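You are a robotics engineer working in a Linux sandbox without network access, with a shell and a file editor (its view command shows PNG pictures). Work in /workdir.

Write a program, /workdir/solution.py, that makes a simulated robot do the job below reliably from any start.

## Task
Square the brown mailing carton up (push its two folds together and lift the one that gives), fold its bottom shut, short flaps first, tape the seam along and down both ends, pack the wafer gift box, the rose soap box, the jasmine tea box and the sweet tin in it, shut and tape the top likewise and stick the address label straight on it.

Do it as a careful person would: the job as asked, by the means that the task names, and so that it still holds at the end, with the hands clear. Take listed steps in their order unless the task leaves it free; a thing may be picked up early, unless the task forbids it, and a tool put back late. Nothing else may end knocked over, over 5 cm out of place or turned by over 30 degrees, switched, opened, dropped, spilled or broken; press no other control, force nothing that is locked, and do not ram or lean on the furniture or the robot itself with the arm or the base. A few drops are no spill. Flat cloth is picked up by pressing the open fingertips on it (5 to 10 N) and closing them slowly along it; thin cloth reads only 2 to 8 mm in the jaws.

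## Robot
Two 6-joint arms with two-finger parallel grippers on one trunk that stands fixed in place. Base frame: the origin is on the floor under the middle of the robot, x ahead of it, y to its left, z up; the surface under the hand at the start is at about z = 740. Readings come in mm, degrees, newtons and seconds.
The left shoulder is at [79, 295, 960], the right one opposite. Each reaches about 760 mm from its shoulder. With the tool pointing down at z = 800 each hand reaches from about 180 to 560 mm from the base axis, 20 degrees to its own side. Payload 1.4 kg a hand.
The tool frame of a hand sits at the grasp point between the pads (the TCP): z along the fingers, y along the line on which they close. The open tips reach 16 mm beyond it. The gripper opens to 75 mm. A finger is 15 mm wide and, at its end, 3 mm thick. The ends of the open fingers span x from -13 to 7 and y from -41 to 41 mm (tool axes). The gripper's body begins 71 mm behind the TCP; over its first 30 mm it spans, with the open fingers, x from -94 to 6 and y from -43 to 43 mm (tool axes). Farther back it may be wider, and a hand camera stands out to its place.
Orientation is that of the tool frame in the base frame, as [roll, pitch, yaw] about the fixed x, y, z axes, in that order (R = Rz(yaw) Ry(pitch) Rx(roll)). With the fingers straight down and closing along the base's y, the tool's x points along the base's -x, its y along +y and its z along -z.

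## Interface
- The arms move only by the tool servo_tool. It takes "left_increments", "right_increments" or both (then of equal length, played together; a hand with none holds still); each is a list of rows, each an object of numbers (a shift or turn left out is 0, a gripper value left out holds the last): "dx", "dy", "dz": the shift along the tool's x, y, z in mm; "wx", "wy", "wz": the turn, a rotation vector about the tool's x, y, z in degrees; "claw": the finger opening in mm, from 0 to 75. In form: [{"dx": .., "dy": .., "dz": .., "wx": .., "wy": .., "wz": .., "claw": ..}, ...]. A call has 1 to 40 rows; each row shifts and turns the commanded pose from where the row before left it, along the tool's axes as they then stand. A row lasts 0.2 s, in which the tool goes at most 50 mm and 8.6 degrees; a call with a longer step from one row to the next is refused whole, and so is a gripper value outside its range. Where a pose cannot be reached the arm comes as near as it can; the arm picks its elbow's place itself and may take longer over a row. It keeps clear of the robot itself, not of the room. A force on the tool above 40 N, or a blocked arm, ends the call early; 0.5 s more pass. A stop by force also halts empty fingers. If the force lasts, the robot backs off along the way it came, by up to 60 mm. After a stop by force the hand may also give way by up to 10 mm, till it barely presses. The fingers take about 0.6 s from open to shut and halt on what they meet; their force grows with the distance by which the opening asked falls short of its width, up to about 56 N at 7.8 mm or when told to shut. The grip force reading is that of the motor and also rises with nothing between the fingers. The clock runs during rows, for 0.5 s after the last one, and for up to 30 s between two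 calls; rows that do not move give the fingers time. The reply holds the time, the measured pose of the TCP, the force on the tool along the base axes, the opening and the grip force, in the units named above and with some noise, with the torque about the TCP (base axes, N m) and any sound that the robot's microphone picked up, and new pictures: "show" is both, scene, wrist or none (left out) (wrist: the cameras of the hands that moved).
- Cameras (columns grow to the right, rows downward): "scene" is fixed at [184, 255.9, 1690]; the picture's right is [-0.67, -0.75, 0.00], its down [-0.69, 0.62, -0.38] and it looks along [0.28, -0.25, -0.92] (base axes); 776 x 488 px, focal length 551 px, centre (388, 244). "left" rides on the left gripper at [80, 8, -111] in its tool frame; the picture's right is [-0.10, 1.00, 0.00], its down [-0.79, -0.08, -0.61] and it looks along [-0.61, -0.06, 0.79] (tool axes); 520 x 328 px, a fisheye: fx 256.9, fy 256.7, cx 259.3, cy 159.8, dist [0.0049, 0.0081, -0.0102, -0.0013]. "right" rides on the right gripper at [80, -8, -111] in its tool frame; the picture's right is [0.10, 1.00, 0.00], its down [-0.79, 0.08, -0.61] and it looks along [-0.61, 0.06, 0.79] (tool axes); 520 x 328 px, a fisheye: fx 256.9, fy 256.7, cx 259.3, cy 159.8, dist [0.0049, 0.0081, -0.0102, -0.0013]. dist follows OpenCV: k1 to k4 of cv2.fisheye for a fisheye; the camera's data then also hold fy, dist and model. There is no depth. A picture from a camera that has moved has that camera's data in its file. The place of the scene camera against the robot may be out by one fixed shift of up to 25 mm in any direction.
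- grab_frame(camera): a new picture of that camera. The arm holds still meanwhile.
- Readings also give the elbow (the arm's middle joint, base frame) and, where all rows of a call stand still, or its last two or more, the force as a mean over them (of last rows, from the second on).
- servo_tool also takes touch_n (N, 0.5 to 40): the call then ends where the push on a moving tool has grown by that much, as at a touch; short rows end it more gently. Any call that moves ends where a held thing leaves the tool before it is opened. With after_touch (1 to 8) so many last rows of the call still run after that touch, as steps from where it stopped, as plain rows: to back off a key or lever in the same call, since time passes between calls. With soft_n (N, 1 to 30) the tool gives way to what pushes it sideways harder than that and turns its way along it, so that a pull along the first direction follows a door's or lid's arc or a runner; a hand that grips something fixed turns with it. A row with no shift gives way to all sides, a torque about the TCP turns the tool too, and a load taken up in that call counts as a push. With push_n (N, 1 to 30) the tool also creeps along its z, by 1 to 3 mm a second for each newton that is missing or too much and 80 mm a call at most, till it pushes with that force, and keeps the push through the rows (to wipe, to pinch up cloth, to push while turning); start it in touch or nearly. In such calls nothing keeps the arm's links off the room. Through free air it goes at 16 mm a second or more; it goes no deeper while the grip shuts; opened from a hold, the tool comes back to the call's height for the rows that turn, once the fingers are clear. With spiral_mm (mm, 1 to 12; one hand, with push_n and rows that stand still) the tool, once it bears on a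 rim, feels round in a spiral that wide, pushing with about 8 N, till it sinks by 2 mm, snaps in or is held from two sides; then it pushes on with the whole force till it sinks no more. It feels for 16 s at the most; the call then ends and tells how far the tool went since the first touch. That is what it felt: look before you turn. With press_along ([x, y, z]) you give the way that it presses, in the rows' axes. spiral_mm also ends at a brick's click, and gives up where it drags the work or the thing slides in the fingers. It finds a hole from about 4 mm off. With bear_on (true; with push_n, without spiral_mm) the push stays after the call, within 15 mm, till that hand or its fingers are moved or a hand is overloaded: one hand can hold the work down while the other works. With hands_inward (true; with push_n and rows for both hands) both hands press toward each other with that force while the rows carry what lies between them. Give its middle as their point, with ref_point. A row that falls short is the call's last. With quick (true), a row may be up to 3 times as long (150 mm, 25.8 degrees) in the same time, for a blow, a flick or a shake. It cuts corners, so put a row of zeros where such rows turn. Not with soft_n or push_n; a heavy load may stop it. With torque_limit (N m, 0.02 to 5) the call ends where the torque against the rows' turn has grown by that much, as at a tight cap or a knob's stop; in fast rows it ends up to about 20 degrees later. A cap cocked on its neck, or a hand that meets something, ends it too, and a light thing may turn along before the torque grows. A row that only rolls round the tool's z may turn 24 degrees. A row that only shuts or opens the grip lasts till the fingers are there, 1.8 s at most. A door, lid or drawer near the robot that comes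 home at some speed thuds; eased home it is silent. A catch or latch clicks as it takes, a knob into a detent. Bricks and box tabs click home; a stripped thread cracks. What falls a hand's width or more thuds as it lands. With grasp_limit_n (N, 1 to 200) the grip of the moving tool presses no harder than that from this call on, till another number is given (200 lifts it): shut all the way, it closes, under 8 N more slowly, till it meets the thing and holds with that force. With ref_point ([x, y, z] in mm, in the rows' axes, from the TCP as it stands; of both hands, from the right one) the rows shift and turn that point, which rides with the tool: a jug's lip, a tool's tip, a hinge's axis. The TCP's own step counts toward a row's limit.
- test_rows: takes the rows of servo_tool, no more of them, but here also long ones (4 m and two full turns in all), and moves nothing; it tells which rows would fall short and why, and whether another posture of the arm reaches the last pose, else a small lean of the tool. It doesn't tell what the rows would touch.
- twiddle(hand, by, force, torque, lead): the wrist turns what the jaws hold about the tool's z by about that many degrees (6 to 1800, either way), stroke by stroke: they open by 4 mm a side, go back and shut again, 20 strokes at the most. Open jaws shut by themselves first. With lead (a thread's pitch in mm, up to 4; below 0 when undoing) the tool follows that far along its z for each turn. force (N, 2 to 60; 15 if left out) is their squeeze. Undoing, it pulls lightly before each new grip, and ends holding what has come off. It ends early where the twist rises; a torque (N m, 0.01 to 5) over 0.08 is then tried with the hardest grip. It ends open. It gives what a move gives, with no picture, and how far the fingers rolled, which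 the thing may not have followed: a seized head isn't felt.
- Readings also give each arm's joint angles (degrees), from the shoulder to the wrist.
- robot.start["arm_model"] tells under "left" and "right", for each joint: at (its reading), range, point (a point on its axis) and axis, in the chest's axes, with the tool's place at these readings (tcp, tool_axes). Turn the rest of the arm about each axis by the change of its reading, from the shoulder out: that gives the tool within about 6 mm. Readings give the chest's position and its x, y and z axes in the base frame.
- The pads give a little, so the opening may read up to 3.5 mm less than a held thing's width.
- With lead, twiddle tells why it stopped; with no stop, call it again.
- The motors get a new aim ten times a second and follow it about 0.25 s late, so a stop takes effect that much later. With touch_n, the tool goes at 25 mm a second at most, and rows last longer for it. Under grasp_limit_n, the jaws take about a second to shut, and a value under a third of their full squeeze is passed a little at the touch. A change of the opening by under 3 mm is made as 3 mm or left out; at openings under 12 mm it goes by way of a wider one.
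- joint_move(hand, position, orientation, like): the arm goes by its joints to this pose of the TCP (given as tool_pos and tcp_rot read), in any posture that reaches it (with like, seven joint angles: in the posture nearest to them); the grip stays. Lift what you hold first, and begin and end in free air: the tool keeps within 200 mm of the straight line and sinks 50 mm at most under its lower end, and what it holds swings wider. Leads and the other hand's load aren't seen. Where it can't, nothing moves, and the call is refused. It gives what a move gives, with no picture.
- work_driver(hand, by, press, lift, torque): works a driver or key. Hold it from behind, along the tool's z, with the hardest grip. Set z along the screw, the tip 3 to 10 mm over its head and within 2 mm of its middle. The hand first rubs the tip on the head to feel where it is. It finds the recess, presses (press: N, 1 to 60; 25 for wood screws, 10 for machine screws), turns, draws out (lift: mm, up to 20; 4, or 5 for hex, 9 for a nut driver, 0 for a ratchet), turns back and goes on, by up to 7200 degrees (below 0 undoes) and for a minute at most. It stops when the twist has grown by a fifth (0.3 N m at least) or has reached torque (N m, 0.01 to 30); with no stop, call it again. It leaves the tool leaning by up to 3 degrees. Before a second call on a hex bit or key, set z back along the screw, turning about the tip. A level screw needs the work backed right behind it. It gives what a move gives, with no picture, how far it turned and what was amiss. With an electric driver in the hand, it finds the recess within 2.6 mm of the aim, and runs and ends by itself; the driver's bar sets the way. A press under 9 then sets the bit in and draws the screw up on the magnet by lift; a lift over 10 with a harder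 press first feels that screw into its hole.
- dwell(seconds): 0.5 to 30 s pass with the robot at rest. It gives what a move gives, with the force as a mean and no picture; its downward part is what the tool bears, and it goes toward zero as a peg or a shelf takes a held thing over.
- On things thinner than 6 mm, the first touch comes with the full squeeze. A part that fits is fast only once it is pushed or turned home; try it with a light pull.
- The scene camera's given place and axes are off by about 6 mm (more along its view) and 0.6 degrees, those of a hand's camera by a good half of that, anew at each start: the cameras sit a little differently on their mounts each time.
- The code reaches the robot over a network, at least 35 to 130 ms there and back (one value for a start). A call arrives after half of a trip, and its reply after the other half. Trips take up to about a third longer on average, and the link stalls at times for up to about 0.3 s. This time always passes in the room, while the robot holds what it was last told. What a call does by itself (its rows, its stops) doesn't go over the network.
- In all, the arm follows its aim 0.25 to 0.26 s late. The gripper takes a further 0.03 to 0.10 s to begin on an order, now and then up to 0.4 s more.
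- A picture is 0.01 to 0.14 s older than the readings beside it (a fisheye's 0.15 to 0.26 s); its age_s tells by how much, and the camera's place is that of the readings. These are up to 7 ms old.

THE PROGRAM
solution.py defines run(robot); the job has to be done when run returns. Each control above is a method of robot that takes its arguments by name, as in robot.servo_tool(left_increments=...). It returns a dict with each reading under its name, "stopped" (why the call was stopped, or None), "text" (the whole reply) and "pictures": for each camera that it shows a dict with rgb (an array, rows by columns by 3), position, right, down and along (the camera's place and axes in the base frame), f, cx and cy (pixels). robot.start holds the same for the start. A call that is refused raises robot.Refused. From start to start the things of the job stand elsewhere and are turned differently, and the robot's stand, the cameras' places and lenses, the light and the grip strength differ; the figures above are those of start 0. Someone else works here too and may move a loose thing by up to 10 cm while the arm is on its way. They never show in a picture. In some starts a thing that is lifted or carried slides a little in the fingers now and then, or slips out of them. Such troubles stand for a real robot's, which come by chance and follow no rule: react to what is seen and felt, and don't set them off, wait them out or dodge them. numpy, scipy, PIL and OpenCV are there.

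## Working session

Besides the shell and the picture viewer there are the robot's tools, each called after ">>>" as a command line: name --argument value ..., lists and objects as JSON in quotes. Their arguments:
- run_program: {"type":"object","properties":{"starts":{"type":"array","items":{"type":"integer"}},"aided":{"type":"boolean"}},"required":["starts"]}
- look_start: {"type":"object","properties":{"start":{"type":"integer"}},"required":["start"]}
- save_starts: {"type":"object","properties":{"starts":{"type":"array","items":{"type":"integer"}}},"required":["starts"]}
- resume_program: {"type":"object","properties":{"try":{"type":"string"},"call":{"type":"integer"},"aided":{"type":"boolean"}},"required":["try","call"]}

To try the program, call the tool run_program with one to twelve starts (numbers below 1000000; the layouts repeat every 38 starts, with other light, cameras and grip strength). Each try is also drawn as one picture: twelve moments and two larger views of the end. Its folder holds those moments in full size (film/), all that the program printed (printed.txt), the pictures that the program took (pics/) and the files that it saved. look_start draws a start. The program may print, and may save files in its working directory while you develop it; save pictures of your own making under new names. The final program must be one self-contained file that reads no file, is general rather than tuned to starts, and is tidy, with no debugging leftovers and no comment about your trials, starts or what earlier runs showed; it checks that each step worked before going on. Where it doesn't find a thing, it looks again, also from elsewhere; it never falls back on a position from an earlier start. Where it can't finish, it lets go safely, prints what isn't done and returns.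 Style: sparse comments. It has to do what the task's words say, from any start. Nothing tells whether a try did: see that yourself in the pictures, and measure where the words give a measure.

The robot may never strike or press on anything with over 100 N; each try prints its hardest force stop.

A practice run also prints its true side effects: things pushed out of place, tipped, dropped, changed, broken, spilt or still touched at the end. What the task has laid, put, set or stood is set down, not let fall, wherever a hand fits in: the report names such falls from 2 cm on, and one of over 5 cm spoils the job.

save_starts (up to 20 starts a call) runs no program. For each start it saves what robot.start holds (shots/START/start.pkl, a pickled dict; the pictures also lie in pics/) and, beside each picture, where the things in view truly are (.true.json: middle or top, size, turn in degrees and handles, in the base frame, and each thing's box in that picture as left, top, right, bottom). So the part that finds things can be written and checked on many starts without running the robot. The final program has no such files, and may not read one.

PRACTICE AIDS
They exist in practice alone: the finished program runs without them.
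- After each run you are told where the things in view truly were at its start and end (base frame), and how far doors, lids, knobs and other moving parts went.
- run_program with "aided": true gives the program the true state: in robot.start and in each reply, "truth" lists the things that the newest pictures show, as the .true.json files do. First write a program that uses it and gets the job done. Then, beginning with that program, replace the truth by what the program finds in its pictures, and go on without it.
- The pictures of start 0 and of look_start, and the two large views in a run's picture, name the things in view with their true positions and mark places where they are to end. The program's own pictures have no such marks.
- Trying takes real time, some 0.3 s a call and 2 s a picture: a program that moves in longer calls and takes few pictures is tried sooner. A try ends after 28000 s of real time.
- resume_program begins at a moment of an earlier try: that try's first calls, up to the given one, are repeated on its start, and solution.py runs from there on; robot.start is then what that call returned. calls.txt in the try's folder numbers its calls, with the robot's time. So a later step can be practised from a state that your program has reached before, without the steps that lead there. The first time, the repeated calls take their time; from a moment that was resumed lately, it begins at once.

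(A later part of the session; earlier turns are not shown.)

```bash
cd /workdir; ls; wc -l src/*.py
```

```text
crop.py
dev.py
dry.py
kin.py
lay.py
mont.py
o.sh
old
order.txt
ov.py
pics
runs
shots
show.py
solution.py
src
start0
v
xb.py
  134 src/arms.py
  206 src/base.py
   45 src/cam.py
   72 src/dbg.py
  276 src/job.py
   96 src/room.py
   51 src/truth.py
   33 src/x.py
  913 total
```

```bash
cd /workdir; cat src/base.py src/cam.py src/room.py
```

```text
"""Makes up a mailing carton, packs it, tapes it and labels it."""
from itertools import product

import cv2
import numpy as np
from scipy import ndimage
from scipy.optimize import least_squares
from scipy.sparse.csgraph import dijkstra
from scipy.spatial.transform import Rotation

LEFT, RIGHT = HANDS = ("left", "right")
OTHER = {LEFT: RIGHT, RIGHT: LEFT}
SIDE = {LEFT: 1.0, RIGHT: -1.0}
UP = np.array([0.0, 0.0, 1.0])
DOWN = np.diag([-1.0, 1.0, -1.0])
TABLE = 740.0


class Trouble(Exception):
    """A step did not work out."""


class Slipped(Trouble):
    """The held thing left the fingers."""


# ---------------------------------------------------------------- geometry

def vec(*a):
    return np.array(a, float)


def norm(v):
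    return np.linalg.norm(v, axis=-1)


def unit(v):
    v = np.asarray(v, float)
    return v / np.maximum(norm(v), 1e-12)[..., None]


def cos(deg):
    return np.cos(np.radians(deg))


def sin(deg):
    return np.sin(np.radians(deg))


def atan(y, x):
    return np.degrees(np.arctan2(y, x))


def wrap(a, period=360.0):
    return (a + period / 2) % period - period / 2


def spin(axis, deg):
    i, j = (axis + 1) % 3, (axis + 2) % 3
    R = np.zeros(np.shape(deg) + (3, 3))
    R[..., axis, axis] = 1
    R[..., i, i] = R[..., j, j] = cos(deg)
    R[..., j, i] = sin(deg)
    R[..., i, j] = -R[..., j, i]
    return R


def rx(deg):
    return spin(0, deg)


def ry(deg):
    return spin(1, deg)


def rz(deg):
    return spin(2, deg)


def turned(w):
    return Rotation.from_rotvec(np.radians(w)).as_matrix()


def rotvec(R):
    return np.degrees(Rotation.from_matrix(R).as_rotvec())


def pose(p=(0, 0, 0), R=np.eye(3)):
    T = np.zeros(np.broadcast_shapes(np.shape(p)[:-1], R.shape[:-2]) + (4, 4))
    T[..., :3, :3], T[..., :3, 3], T[..., 3, 3] = R, p, 1
    return T


def inv(T):
    return np.linalg.inv(T)


def apply(T, p):
    return np.asarray(p, float) @ T[:3, :3].T + T[:3, 3]


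def shifted(T, d):
    return pose(d) @ T


def raised(T, height):
    return shifted(T, UP * height)


def about(p, R):
    return pose(p, R) @ pose(-np.asarray(p, float))


def heading(T):
    return atan(T[1, 0], T[0, 0])


def placed(x, y, yaw):
    return pose((x, y, TABLE), rz(yaw))


def blend(A, B, s):
    s = np.asarray(s, float)[..., None]
    return pose(A[:3, 3] * (1 - s) + B[:3, 3] * s, A[:3, :3] @ turned(rotvec(A[:3, :3].T @ B[:3, :3]) * s))


def apart(A, B):
    return norm(A[:3, 3] - B[:3, 3]), norm(rotvec(A[:3, :3].T @ B[:3, :3]))


def axes(z, x):
    """Tool axes with the fingers along z and the camera's side as near to x as may be."""
    z = unit(z)
    x = unit(np.asarray(x, float) - z * np.dot(x, z))
    return np.column_stack([x, np.cross(z, x), z])


def down(yaw=0.0, lean=0.0, roll=0.0):
    """Fingers down, the camera behind them as seen along yaw; the tips lean ahead and roll to the left."""
    return rz(yaw) @ ry(-lean) @ rx(roll) @ DOWN


def tips(p, R):
    """The tool pose that has the middle between the fingertips at p."""
    return pose(p, R) @ pose((2, 0, -16))


# ---------------------------------------------------------------- arm model

UPPER, FORE, WRIST = 264.0, float(np.hypot(245, 60)), 74.0
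FORE_BEND = atan(60, 245)
TOOL = vec(44, 0, 166.3)
Q_LOW = vec(-147, -87, 22, -87, 3, -117)
Q_HIGH = vec(147, 117, 174, 87, 177, 117)
STIFFNESS = vec(80, 80, 80, 10, 10, 10) * 1000 * np.pi / 180


def chain(hand, q):
    """Tool pose, and the place and axis of each joint."""
    q1, q2, q3, q4, q5, q6 = np.moveaxis(np.asarray(q, float), -1, 0)
    R1 = rz(q1)
    base = vec(60, 300 * SIDE[hand], 960) + 0 * R1[..., 0]
    shoulder = base + 20 * R1[..., 0]
    elbow = shoulder + UPPER * (R1 @ ry(q2))[..., 2]
    wrist = elbow + FORE * (R1 @ ry(q2 + q3 - FORE_BEND))[..., 2]
    R4 = R1 @ ry(q2 + q3 + q4 - 180)
    cross = wrist - WRIST * R4[..., 2]
    R = R4 @ rx(90 - q5) @ rz(-q6) @ DOWN
    places = np.stack([base, shoulder, elbow, wrist, cross, cross], -2)
    turns = np.stack([R1[..., 2], R1[..., 1], R1[..., 1], R1[..., 1], -R4[..., 0], R[..., 2]], -2)
    return pose(cross + R @ TOOL, R), places, turns


def solve(hand, T):
    """Joint angles for poses, and by how many degrees they stay inside their ranges."""
    T = np.asarray(T)
    R = T[..., :3, :3]
    x, y, z = np.moveaxis(T[..., :3, 3] - R @ TOOL - vec(60, 300 * SIDE[hand], 960), -1, 0)
    q1 = atan(y, x)
    M = rz(-q1) @ R @ DOWN
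    roll = np.degrees(np.arcsin(np.clip(-M[..., 1, 2], -1, 1)))
    pitch = wrap(atan(M[..., 0, 2], M[..., 2, 2]) + 60) - 60
    r, z = np.hypot(x, y) - 20 + WRIST * sin(pitch), z + WRIST * cos(pitch)
    reach = np.hypot(r, z)
    bend = np.degrees(np.arccos(np.clip((reach ** 2 - UPPER ** 2 - FORE ** 2) / (2 * UPPER * FORE), -1, 1)))
    q2 = atan(r, z) - atan(FORE * sin(bend), UPPER + FORE * cos(bend))
    q3 = bend + FORE_BEND
    q = np.stack([q1, q2, q3, pitch + 180 - q2 - q3, 90 - roll, -atan(M[..., 1, 0], M[..., 1, 1])], -1)
    return q, np.minimum(np.minimum(q - Q_LOW, Q_HIGH - q).min(-1), (UPPER + FORE - 3 - reach) * 0.7)


def wind_up(hand, q, force, at):
    """How far the soft joints must be led for the tool to exert a force at one of its points."""
    T, places, turns = chain(hand, q)
    point = T[..., :3, 3] + T[..., :3, :3] @ np.asarray(at, float)
    return (turns * np.cross(point[..., None, :] - places, np.asarray(force, float))).sum(-1) / STIFFNESS


def pressing(hand, T, force, at=(-2, 0, 14)):
    q = solve(hand, T)[0]
    return chain(hand, q + wind_up(hand, q, force, at))[0]


def read_pose(reply, hand):
    R = Rotation.from_euler("xyz", reply[hand + "_tcp_rot"], degrees=True).as_matrix()
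    return pose(reply[hand + "_tool_pos"], R)


# ---------------------------------------------------------------- cameras

class View:
    """A picture with its camera; T takes camera axes (right, down, along) to the base frame."""

    def __init__(self, pic):
        self.rgb = np.ascontiguousarray(pic["rgb"])
        u, _, vt = np.linalg.svd(np.column_stack([pic["right"], pic["down"], pic["along"]]))
        self.T = pose(pic["position"], u @ vt)
        self.f = vec(pic["f"], pic.get("fy", pic["f"]))
        self.c = vec(pic["cx"], pic["cy"])
        self.k = np.array(pic["dist"], float) if pic.get("model") == "fisheye" else None
        self.h, self.w = self.rgb.shape[:2]

    def bent(self, t):
        k, t2 = self.k, t * t
        return t * (1 + t2 * (k[0] + t2 * (k[1] + t2 * (k[2] + t2 * k[3]))))

    def project(self, p, T=None):
        T = self.T if T is None else T
        c = (np.asarray(p, float) - T[:3, 3]) @ T[:3, :3]
        if self.k is None:
            return c[..., :2] / np.maximum(c[..., 2:], 1.0) * self.f + self.c
        r = np.maximum(np.hypot(c[..., 0], c[..., 1]), 1e-9)
        t = np.arctan2(r, c[..., 2])
        d = self.bent(np.minimum(t, 1.3)) + np.maximum(t - 1.3, 0)
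        return c[..., :2] * (d / r)[..., None] * self.f + self.c

    def rays(self, px):
        n = (np.asarray(px, float) - self.c) / self.f
        if self.k is None:
            d = np.concatenate([n, np.ones(n.shape[:-1] + (1,))], -1)
            d /= np.linalg.norm(d, axis=-1, keepdims=True)
        else:
            r = np.maximum(np.linalg.norm(n, axis=-1), 1e-9)
            grid = np.linspace(0, 1.35, 400)
            t = np.interp(r, self.bent(grid), grid)
            d = np.concatenate([n * (np.sin(t) / r)[..., None], np.cos(t)[..., None]], -1)
        return d @ self.T[:3, :3].T

    def on_level(self, px, z):
        d = self.rays(px)
        return self.T[:3, 3] + d * ((z - self.T[2, 3]) / np.minimum(d[..., 2:], -1e-3))


# ---------------------------------------------------------------- clearance

def block(T, low, high):
    low, high = vec(*low), vec(*high)
    return T @ pose((low + high) / 2), np.abs(high - low) / 2


def block_gap(solid, points):
    d = np.abs(apply(inv(solid[0]), points)) - solid[1]
    return norm(np.maximum(d, 0)) + np.minimum(d.max(-1), 0)


def hand_balls(hand, opening):
    h, c = opening / 2, 8 * SIDE[hand]
    half = vec((-2, h + 2, 11, 5), (-5, h + 2, 0, 7), (-2, h + 3, -15, 8), (-22, h + 2, -15, 8), (-5, h + 6, -35, 11),
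               (-42, h + 2, -36, 11), (-10, h + 8, -58, 15), (-75, h, -58, 16), (-18, 22, -80, 23), (-72, 22, -80, 23))
    middle = vec((-44, 0, -120, 32), (-44, 0, -175, 36), (20, c, -128, 9), (55, c, -128, 9), (88, c, -123, 19))
    return np.vstack([half, half * vec(1, -1, 1, 1), middle])


def arm_balls(hand, q, on_tool):
    """Middles and radii of balls that cover an arm and what rides on its tool."""
    T, places, turns = chain(hand, q)
    shoulder, elbow, wrist, cross = (places[..., i, :] for i in (1, 2, 3, 4))
    knee = elbow + 55 * np.cross(unit(wrist - elbow), turns[..., 2, :])
    ahead = -turns[..., 4, :]
    links = [(cross + 65 * ahead, 36), (wrist + 45 * ahead, 38), (wrist, 42), (elbow, 55)]
    links += [(wrist + (knee - wrist) * s, 38) for s in (0.2, 0.4, 0.6, 0.8)]
    links += [(shoulder + (elbow - shoulder) * s, 52) for s in (0.25, 0.5, 0.75)]
    tool = np.einsum("...ij,nj->...ni", T[..., :3, :3], on_tool[:, :3]) + T[..., None, :3, 3]
    return (np.concatenate([tool, np.stack([p for p, _ in links], -2)], -2),
            np.concatenate([on_tool[:, 3], [r for _, r in links]]))


class Room:
    """What the arms must keep clear of."""

    def __init__(self):
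        self.solids = {"table": [block(pose(), (100, -1200, 500), (1500, 1200, TABLE))],
                       "robot": [block(pose(), (-300, -395, 700), (178, 395, 895)),
                                 block(pose(), (-300, -170, 700), (0, 170, 1800))]}

    def gap(self, points, radii, skip=()):
        least = np.full(points.shape[:-2], 1e3)
        for name, solids in self.solids.items():
            if name not in skip:
                for solid in solids:
                    least = np.minimum(least, (block_gap(solid, points) - radii).min(-1))
        return least


def balls_gap(a, b):
    d = norm(a[0][..., :, None, :] - b[0][..., None, :, :]) - a[1][:, None] - b[1]
    return d.min((-1, -2))


def find_route(start, goal, gap, margin):
    """Joint waypoints from start to goal that keep the margin as well as the two ends allow."""
    scale = vec(7, 7, 6, 4.5, 3.5, 2.5)
    ends = np.array([start, goal])
    given = gap(ends) - 2

    def free(q):
        needed = (given + 0.12 * norm((q[:, None] - ends) * scale)).min(1)
        return gap(q) >= np.minimum(needed, margin)

    def linked(a, b):
        return free(np.linspace(a, b, int(norm((a - b) * scale) / 14) + 3)).all()

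    if linked(start, goal):
        return [start, goal]
    rng = np.random.default_rng(0)
    for spread in (22, 35, 55):
        along = np.clip(rng.uniform(-0.3, 1.3, (500, 1)), 0, 1)
        q = start + (goal - start) * along + rng.normal(size=(500, 6)) * rng.uniform(0.15, 1, (500, 1)) * spread
        q = np.clip(q, Q_LOW + 4, Q_HIGH - 4)
        nodes = np.vstack([ends, q[free(q)][:200]])
        cost = norm((nodes[:, None] - nodes) * scale) + 15
        checked = set()
        for _ in range(500):
            length, before = dijkstra(cost, indices=0, return_predecessors=True)
            if not np.isfinite(length[1]):
                break
            way = [1]
            while way[0]:
                way.insert(0, before[way[0]])
            for i, j in zip(way, way[1:]):
                if (i, j) not in checked and not linked(nodes[i], nodes[j]):
                    cost[i, j] = cost[j, i] = 0
                    break
                checked.add((i, j))
            else:
                return list(nodes[way])
    return None
```

```bash
cd /workdir; cat src/arms.py src/truth.py src/dbg.py; cat xb.py dev.py dry.py
```

```text
# ---------------------------------------------------------------- moving

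class Arms:
    """Turns poses into servo rows, and keeps track of what each hand was told and holds."""

    def __init__(self, robot, room):
        self.robot, self.room, self.reading = robot, room, robot.start
        self.aim = {h: self.at(h) for h in HANDS}
        self.sent = dict(self.aim)
        self.load = {h: None for h in HANDS}
        self.adrift = set()

    def at(self, hand):
        return read_pose(self.reading, hand)

    def opening(self, hand):
        return self.reading[hand + "_opening"]

    def force(self, hand):
        return vec(*(self.reading.get(hand + "_mean force") or self.reading[hand + "_contact_force"]))

    def balls(self, hand, q=None, opening=None, held=None):
        on_tool = hand_balls(hand, self.opening(hand) if opening is None else opening)
        held = held or self.load[hand]
        if held:
            on_tool = np.vstack([on_tool, held["balls"]])
        return arm_balls(hand, solve(hand, self.at(hand))[0] if q is None else q, on_tool)

    def ease(self, hand, poses, skip=(), opening=None, held=None, other=True):
        """How comfortably a hand can take these poses: spare degrees, or half the spare millimetres."""
        q, spare = solve(hand, np.reshape(poses, (-1, 4, 4)))
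        if spare.min() < -15:
            return spare.min() - 50
        balls = self.balls(hand, q, opening, held)
        gap = self.room.gap(*balls, skip).min()
        if other:
            gap = min(gap, balls_gap(balls, self.balls(OTHER[hand])).min() - 10)
        return min(spare.min(), gap / 2)

    def ease_both(self, paths, skip=(), opening=None):
        between = balls_gap(*(self.balls(h, solve(h, paths[h])[0], opening) for h in HANDS)).min()
        return min((between - 10) / 2, *(self.ease(h, paths[h], skip, opening, other=False) for h in HANDS))

    def command(self, hand, T):
        q = solve(hand, T)[0]
        if self.load[hand]:
            q = q + wind_up(hand, q, UP * self.load[hand]["weight"], self.load[hand]["middle"])
        return chain(hand, np.clip(q, Q_LOW, Q_HIGH))[0]

    def move(self, paths, speed=200, claw=None, rest=0, turn=40, **options):
        """Leads the hands together through their waypoints, at speed mm and turn degrees a second."""
        paths = {h: np.reshape(p, (-1, 4, 4)) for h, p in paths.items()}
        track = {h: [self.sent[h]] for h in paths}
        for k in range(max(map(len, paths.values()))):
            goal = {h: self.command(h, p[min(k, len(p) - 1)]) for h, p in paths.items()}
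            steps = [np.divide(apart(track[h][-1], goal[h]), (speed * 0.2, turn * 0.2)) for h in paths]
            n = max(1, int(np.ceil(np.max(steps))))
            for h in paths:
                track[h] += list(blend(track[h][-1], goal[h], np.arange(1, n + 1) / n))
        for h in paths:
            track[h] += track[h][-1:] * rest
            self.aim[h] = paths[h][-1]
        claw = claw if isinstance(claw, dict) else dict.fromkeys(paths, claw)
        for first in range(0, len(track[h]) - 1, 40):
            if not self.send({h: t[first:first + 41] for h, t in track.items()}, claw, options):
                return False
        return True

    def send(self, track, claw, options):
        rows = {}
        for h, poses in track.items():
            steps = inv(np.array(poses[:-1])) @ np.array(poses[1:])
            values = np.hstack([steps[:, :3, 3], rotvec(steps[:, :3, :3])]).tolist()
            grip = {} if claw.get(h) is None else {"claw": float(claw[h])}
            rows[h + "_increments"] = [dict(zip(("dx", "dy", "dz", "wx", "wy", "wz"), v), **grip) for v in values]
        self.reading = reply = self.robot.servo_tool(**rows, **options)
        if not reply["stopped"] and "out of reach" not in reply["text"]:
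            self.sent.update({h: poses[-1] for h, poses in track.items()})
            return True
        for h in track:
            self.sent[h] = self.aim[h] = self.at(h)
            if "commanded pose is now the measured one" not in reply["text"]:
                self.adrift.add(h)
        if "touch_n" in options and "touch" in (reply["stopped"] or ""):
            return False
        raise Trouble(reply["stopped"] or "a pose was out of reach")

    def go(self, hand, path, **options):
        return self.move({hand: path}, **options)

    def grip(self, hand, opening, **options):
        self.go(hand, self.aim[hand], claw=opening, **options)
        return self.opening(hand)

    def settle(self, hand, T, within=1.5):
        """Goes to a pose and works off what friction leaves of the way."""
        self.go(hand, T, speed=100, rest=1)
        for _ in range(2):
            miss = T[:3, 3] - self.at(hand)[:3, 3]
            if norm(miss) > within:
                self.go(hand, shifted(self.aim[hand], np.clip(miss, -8, 8)), rest=1)

    def travel(self, hand, T, skip=(), margin=22, claw=None, rest=0):
        """Goes to a pose by a way that keeps clear of everything."""
        start, (goal, spare) = solve(hand, self.aim[hand])[0], solve(hand, T)
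        if spare < -3:
            raise Trouble("the %s hand cannot reach its place" % hand)
        other = self.balls(OTHER[hand])
        opening = max(self.opening(hand), claw or 0)

        def gap(q):
            balls = self.balls(hand, q, opening)
            return np.minimum(self.room.gap(*balls, skip), balls_gap(balls, other) - 10)

        way = find_route(start, goal, gap, margin) or find_route(start, goal, gap, margin / 3)
        if way is None:
            raise Trouble("there is no clear way for the %s hand" % hand)
        fine = chain(hand, np.vstack([np.linspace(a, b, int(np.abs(a - b).max() * 2) + 2)
                                      for a, b in zip(way, way[1:])]))[0]
        steps = inv(fine[:-1]) @ fine[1:]
        pace = (36, 7) if self.load[hand] else (44, 7.6)
        rows = np.cumsum(np.maximum(norm(steps[:, :3, 3]) / pace[0], norm(rotvec(steps[:, :3, :3])) / pace[1]))
        marks = np.searchsorted(rows, np.linspace(0, rows[-1], int(rows[-1]) + 2)[1:-1])
        self.go(hand, [*fine[marks + 1], T], speed=248, turn=42.5, claw=claw, rest=rest)


def best(options, rate, what):
    """The option that rates highest; it must rate above zero."""
    score, choice = max(((rate(o), o) for o in options), key=lambda pair: pair[0])
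    if score < -4:
        raise Trouble("no room or reach to " + what)
    return choice


GOODS = {"wafer gift box": (110, 50, 34), "rose soap box": (80, 52, 30), "jasmine tea box": (75, 50, 38), "sweet tin": (52, 52, 35)}


class Eyes:
    def __init__(self, robot, arms):
        self.robot, self.arms = robot, arms

    def survey(self):
        self.robot.grab_frame(camera="scene")
        def P(n, d=0):
            t = TRUTH[n]
            return placed(*(t.get('centre') or t['top'])[:2], t['yaw'] + d)
        o = {n: P(n) for n in GOODS}
        o.update(flat=P('c inside', 90) @ pose((45, 0, 0)), gun=P('red tape gun'), feeder=P('label feeder', 90))
        return o

    def carton(self, guess, shape):
        self.robot.grab_frame(camera="scene")
        T = true_carton(guess, shape)
        print('   carton', shape, T[:2, 3], round(heading(T), 1), 'guess', guess[:2, 3], heading(guess))
        return T


def true_carton(guess, shape):
    last = max(t.get('call', 0) for t in TRUTH.values())
    P = {n: t for n, t in TRUTH.items() if t.get('call', 0) == last and 'pivot' in t and 'flap' in n}
    C, Y = [], []
    for n, t in P.items():
        long = 'back' in n or 'front' in n
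        a, p = vec(*t['axis']), vec(*t['pivot'])
        if shape == "lying":
            if long:
                out = np.cross(a, UP) * (1 if 'back' in n else -1)
                C.append(p - out * WALL / 2); Y.append(atan(a[1], a[0]) + 90)
        else:
            upper = p[2] > 830
            C.append(p + np.cross(a, UP) * (1 if upper else -1) * (77 if long else 107)); Y += [atan(a[1], a[0]) + 90 * long] * (100 if long else 1)
    return placed(*np.mean(C, 0)[:2], heading(guess) + np.mean(wrap(vec(*Y) - heading(guess), 180))) if C else guess


def true_gun(guess):
    t = TRUTH['red tape gun']
    def res(w):
        R = turned(w) @ guess[:3, :3]
        h = np.hypot(R[0, 0], R[1, 0])
        return [*(R @ vec(-93, -17.3, 0) + t['centre'] - t['handles'][0]), 1.5 * h * wrap(heading(R) - t['yaw']),
                1.5 * (np.degrees(np.arccos(np.clip(R[2, 2], -1, 1))) - t.get('tilt', 0)), *(0.15 * w)]
    w = least_squares(res, np.zeros(3) + 0.1).x
    return pose(t['centre'], turned(w) @ guess[:3, :3])

import pickle,builtins,base64,traceback,time,copy
_out=open('out.txt','w')
def print(*a): builtins.print(*a,file=_out,flush=True)
np.set_printoptions(precision=1,suppress=True,linewidth=170)
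STATE=None
TRUTH={}
def short(n): return n.replace('brown mailing carton','c')
class Proxy:
    def __init__(s,r):
        s.r=r; s.start=r.start; s.Refused=r.Refused; s.log=[]; s.job=None; s.quiet=False
    def snap(s):
        j=s.job
        if j is None: return None
        return copy.deepcopy({n:{k:v for k,v in o.__dict__.items() if k not in('robot','room','arms','eyes','reading')} for n,o in parts(j).items()})
    def note(s,r):
        s.log.append(dict(r))
        if r.get('pictures') and r.get('truth'):
            f={short(t['name']):t for t in r['truth']}; TRUTH.update(f)
            for t in f.values(): t['call']=len(s.log)-1
            print('    T',' '.join('%s=%d'%(''.join(w[0] for w in n.split()[1:]),t['now']) for n,t in sorted(f.items()) if 'now' in t),*['%s %s %s %s;'%(n[:8],np.int_(t.get('centre',t.get('top'))),t.get('yaw'),t.get('tilt','')) for n,t in f.items() if n in WATCH])
    def __getattr__(s,name):
        def call(**k):
            if s.log and s.log[-1] is not None: s.log[-1].setdefault('state',s.snap())
            r=getattr(s.r,name)(**k)
            if name=='servo_tool':
                st=[f.name for f in traceback.extract_stack() if f.name not in('call','send','move','go','run','main','<lambda>','attempt')][-2:]
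                for h in HANDS:
                    if h+'_increments' in k:
                        print('#%d'%len(s.log),'/'.join(st),h[0],'t',r['t'],np.int_(np.round(r[h+'_tool_pos'])),'e',np.int_(np.round(vec(*r[h+'_tool_pos'])-s.job.arms.aim[h][:3,3])),'F',vec(*(r.get(h+'_mean force') or r[h+'_contact_force'])),'op',r[h+'_opening'])
            extra=[l[:220] for l in r['text'].split('\n') if l and not l.startswith(('left_','right_','chest','t:','left joints','right joints','stops so far')) and 'png' not in l]
            if extra: print('  TEXT',extra)
            s.note(r)
            return r
        return call
WATCH=['c','c inside','red tape gun']
def parts(j): return dict(job=j,**{n:getattr(j,n) for n in('arms','room','eyes') if hasattr(j,n)})
def mark(name):
    P.log[-1]['state']=P.snap(); print('=== %s at call %d%s'%(name,len(P.log)-1,'' if 't' in P.log[-1] else ' (no readings)'))
def pic(*cams):
    for c in cams: P.grab_frame(camera=c)
def run(robot):
    global P
    P=Proxy(robot)
    st=pickle.loads(base64.b64decode(STATE)) if STATE else None
    if st: P.log=[None]*st['n']; P.start=dict(st['reading'],**robot.start); TRUTH.update(st['truth'])
    P.note(P.start)
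    j=P.job=Job(P)
    if st:
        for n,o in parts(j).items(): o.__dict__.update(st['state'].get(n,{}))
    try: main(j)
    except Exception: print(traceback.format_exc()[-1500:])
    finally:
        mark('end'); pickle.dump(P.log,open('log.pkl','wb'))
VERB=[False]; LOUD=[]
_ease=Arms.ease
def ease(s,hand,poses,skip=(),opening=None,held=None,other=True):
    v=_ease(s,hand,poses,skip,opening,held,other)
    if VERB[0]:
        q,sp=solve(hand,np.reshape(poses,(-1,4,4))); k=int(np.argmin(sp)); b=s.balls(hand,q,opening,held)
        G={n:np.min([block_gap(x,b[0])-b[1] for x in S],0) for n,S in s.room.solids.items() if n not in skip and S}
        n=min(G,key=lambda n:G[n].min())
        print('      ease %s %.0f: spare %.0f at %d %s; %s %.0f at %s; other %.0f'%(hand,v,sp[k],k,np.int_(q[k]),n,G[n].min(),np.int_(np.unravel_index(G[n].argmin(),G[n].shape)),balls_gap(b,s.balls(OTHER[hand])).min() if other else 999))
    return v
Arms.ease=ease
_best=best
def best(options,rate,what):
    options=list(options); t=time.time()
    VERB[0]=what in LOUD; sc,ch=max(((rate(o),o) for o in options),key=lambda p:p[0])
    print('   best',what,'%.1f'%sc,str(ch).replace('\n','').replace('np.float64','')[:150],'(%d, %.1fs)'%(len(options),time.time()-t))
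    VERB[0]=True; rate(ch); VERB[0]=False
    return _best([ch],rate,what)
import sys,pickle,glob,base64,os
src=''.join(open(f'src/{f}.py').read() for f in open('order.txt').read().split()+['dbg','x'])
if len(sys.argv)>1:
    d=[x for x in sorted(glob.glob('runs/*')) if x.split('/')[1].startswith('%03d_'%int(sys.argv[1]))][0]; n=int(sys.argv[2])
    L=pickle.load(open(d+'/log.pkl','rb'))
    rd=[r for r in L[:n+1] if r and 'left_tool_pos' in r][-1]
    truth={t['name'].replace('brown mailing carton','c'):t for r in L[:n+1] if r and r.get('pictures') for t in r.get('truth') or []}
    st=dict(n=n,state=L[n]['state'],truth=truth,reading={k:v for k,v in rd.items() if k not in('pictures','state','truth')})
    src=src.replace('STATE=None','STATE=%r'%base64.b64encode(pickle.dumps(st)).decode()); print('resume',d,'t',rd['t'])
compile(src,'solution.py','exec')
open('solution.py','w').write(src)
import pickle,json,glob,os,sys
from mont import mont
for _f in open('/workdir/order.txt').read().split():
    exec(compile(open(f'/workdir/src/{_f}.py').read(),f'src/{_f}.py','exec'))
np.set_printoptions(precision=1,suppress=True,linewidth=170)
def box_edges(c,size,yaw):
    P=np.array([[x,y,z] for x in(-1,1) for y in(-1,1) for z in(-1,1)])*np.array(size)/2
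    P=P@rz(yaw).T+c
    return [(P[i],P[j]) for i in range(8) for j in range(i) if bin(i^j).count('1')==1]
def draw(v,edges,scale=2,img=None,col=(255,0,255),T=None):
    if img is None: img=cv2.resize(v.rgb[...,::-1],None,fx=scale,fy=scale,interpolation=cv2.INTER_CUBIC)
    for a,b in edges:
        p=(v.project(np.linspace(a,b,12),T)+0.5)*scale-0.5
        cv2.polylines(img,[np.round(np.clip(p,-1e4,1e4)*16).astype(np.int32)],False,col,1,cv2.LINE_AA,4)
    return img
def truth0(s):
    T={}
    for c in ['scene','left','right']:
        for t in json.load(open(f'/workdir/shots/{s%38}/pics/000_{c}.true.json'))['things']: T[t['name']]=t
    return T
def load(run):
    return pickle.load(open(sorted(glob.glob(f'/workdir/runs/{int(run):03d}_*'))[0]+'/log.pkl','rb'))
def rectify(v,F,x0,x1,y0,y1,k=3,grid=20):
    xs=np.arange(x0,x1,1/k); ys=np.arange(y1,y0,-1/k)
    X,Y=np.meshgrid(xs,ys); p=v.project(apply(F,np.stack([X,Y,0*X],-1))).astype(np.float32)
    im=cv2.remap(v.rgb[...,::-1].copy(),p[...,0],p[...,1],cv2.INTER_CUBIC)
    if grid:
        for x in range(int(np.ceil(x0/grid))*grid,x1,grid):
            for y in range(int(np.ceil(y0/grid))*grid,y1,grid): cv2.circle(im,(int((x-x0)*k),int((y1-y)*k)),1,(255,255,0),-1)
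            cv2.putText(im,str(x),(int((x-x0)*k)-8,10),0,.35,(255,255,0))
        for y in range(int(np.ceil(y0/grid))*grid,y1,grid): cv2.putText(im,str(y),(0,int((y1-y)*k)+4),0,.35,(255,255,0))
    return im
import sys,pickle,io,json,numpy as np
from dev import truth0
src=open('solution.py').read().replace("_out=open('out.txt','w')","import io; _out=io.StringIO()").replace("pickle.dump(P.log,open('log.pkl','wb'))","pass")
src=src.replace('raise Trouble("the ','print("DRY the ')
src=src.replace('T = true_carton(guess, shape)','T = guess')
def dry(s):
    ns={}; exec(compile(src,'solution.py','exec'),ns)
    class Fake:
        Refused=type('Refused',(Exception,),{})
        def __init__(f):
            f.start=dict(pickle.load(open(f'shots/{s}/start.pkl','rb')),truth=list(truth0(s).values()))
            if ns['STATE']: f.start=pickle.loads(ns['base64'].b64decode(ns['STATE']))['reading']
            f.o=dict(f.start,stopped=None,text='',pictures={}); f.T={h:ns['read_pose'](f.o,h) for h in('left','right')}
        def servo_tool(f,**k):
            for h in f.T:
                rows=k.get(h+'_increments',[])
                for r in rows:
                    d=[r['dx'],r['dy'],r['dz']]; w=[r['wx'],r['wy'],r['wz']]
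                    assert np.linalg.norm(d)<=50 and np.linalg.norm(w)<=8.6,(d,w)
                    f.T[h]=f.T[h]@ns['pose'](d,ns['turned'](w))
                    if 'claw' in r: f.o[h+'_opening']=r['claw']
                if rows: n=len(rows)
                f.o[h+'_tool_pos']=f.T[h][:3,3]; f.o[h+'_tcp_rot']=ns['Rotation'].from_matrix(f.T[h][:3,:3]).as_euler('xyz',degrees=True)
            f.o['t']=round(f.o['t']+n*.2+.6,1)
            return dict(f.o)
        def grab_frame(f,**k): return dict(f.o)
        dwell=grab_frame
    ns['run'](Fake()); return ns['_out'].getvalue()
if __name__=='__main__':
    t=dry(int(sys.argv[1])).split('\n')
    print('\n'.join(l for l in t if not l.startswith('#'))); print([l for l in t if l.startswith('#')][-1:])
```

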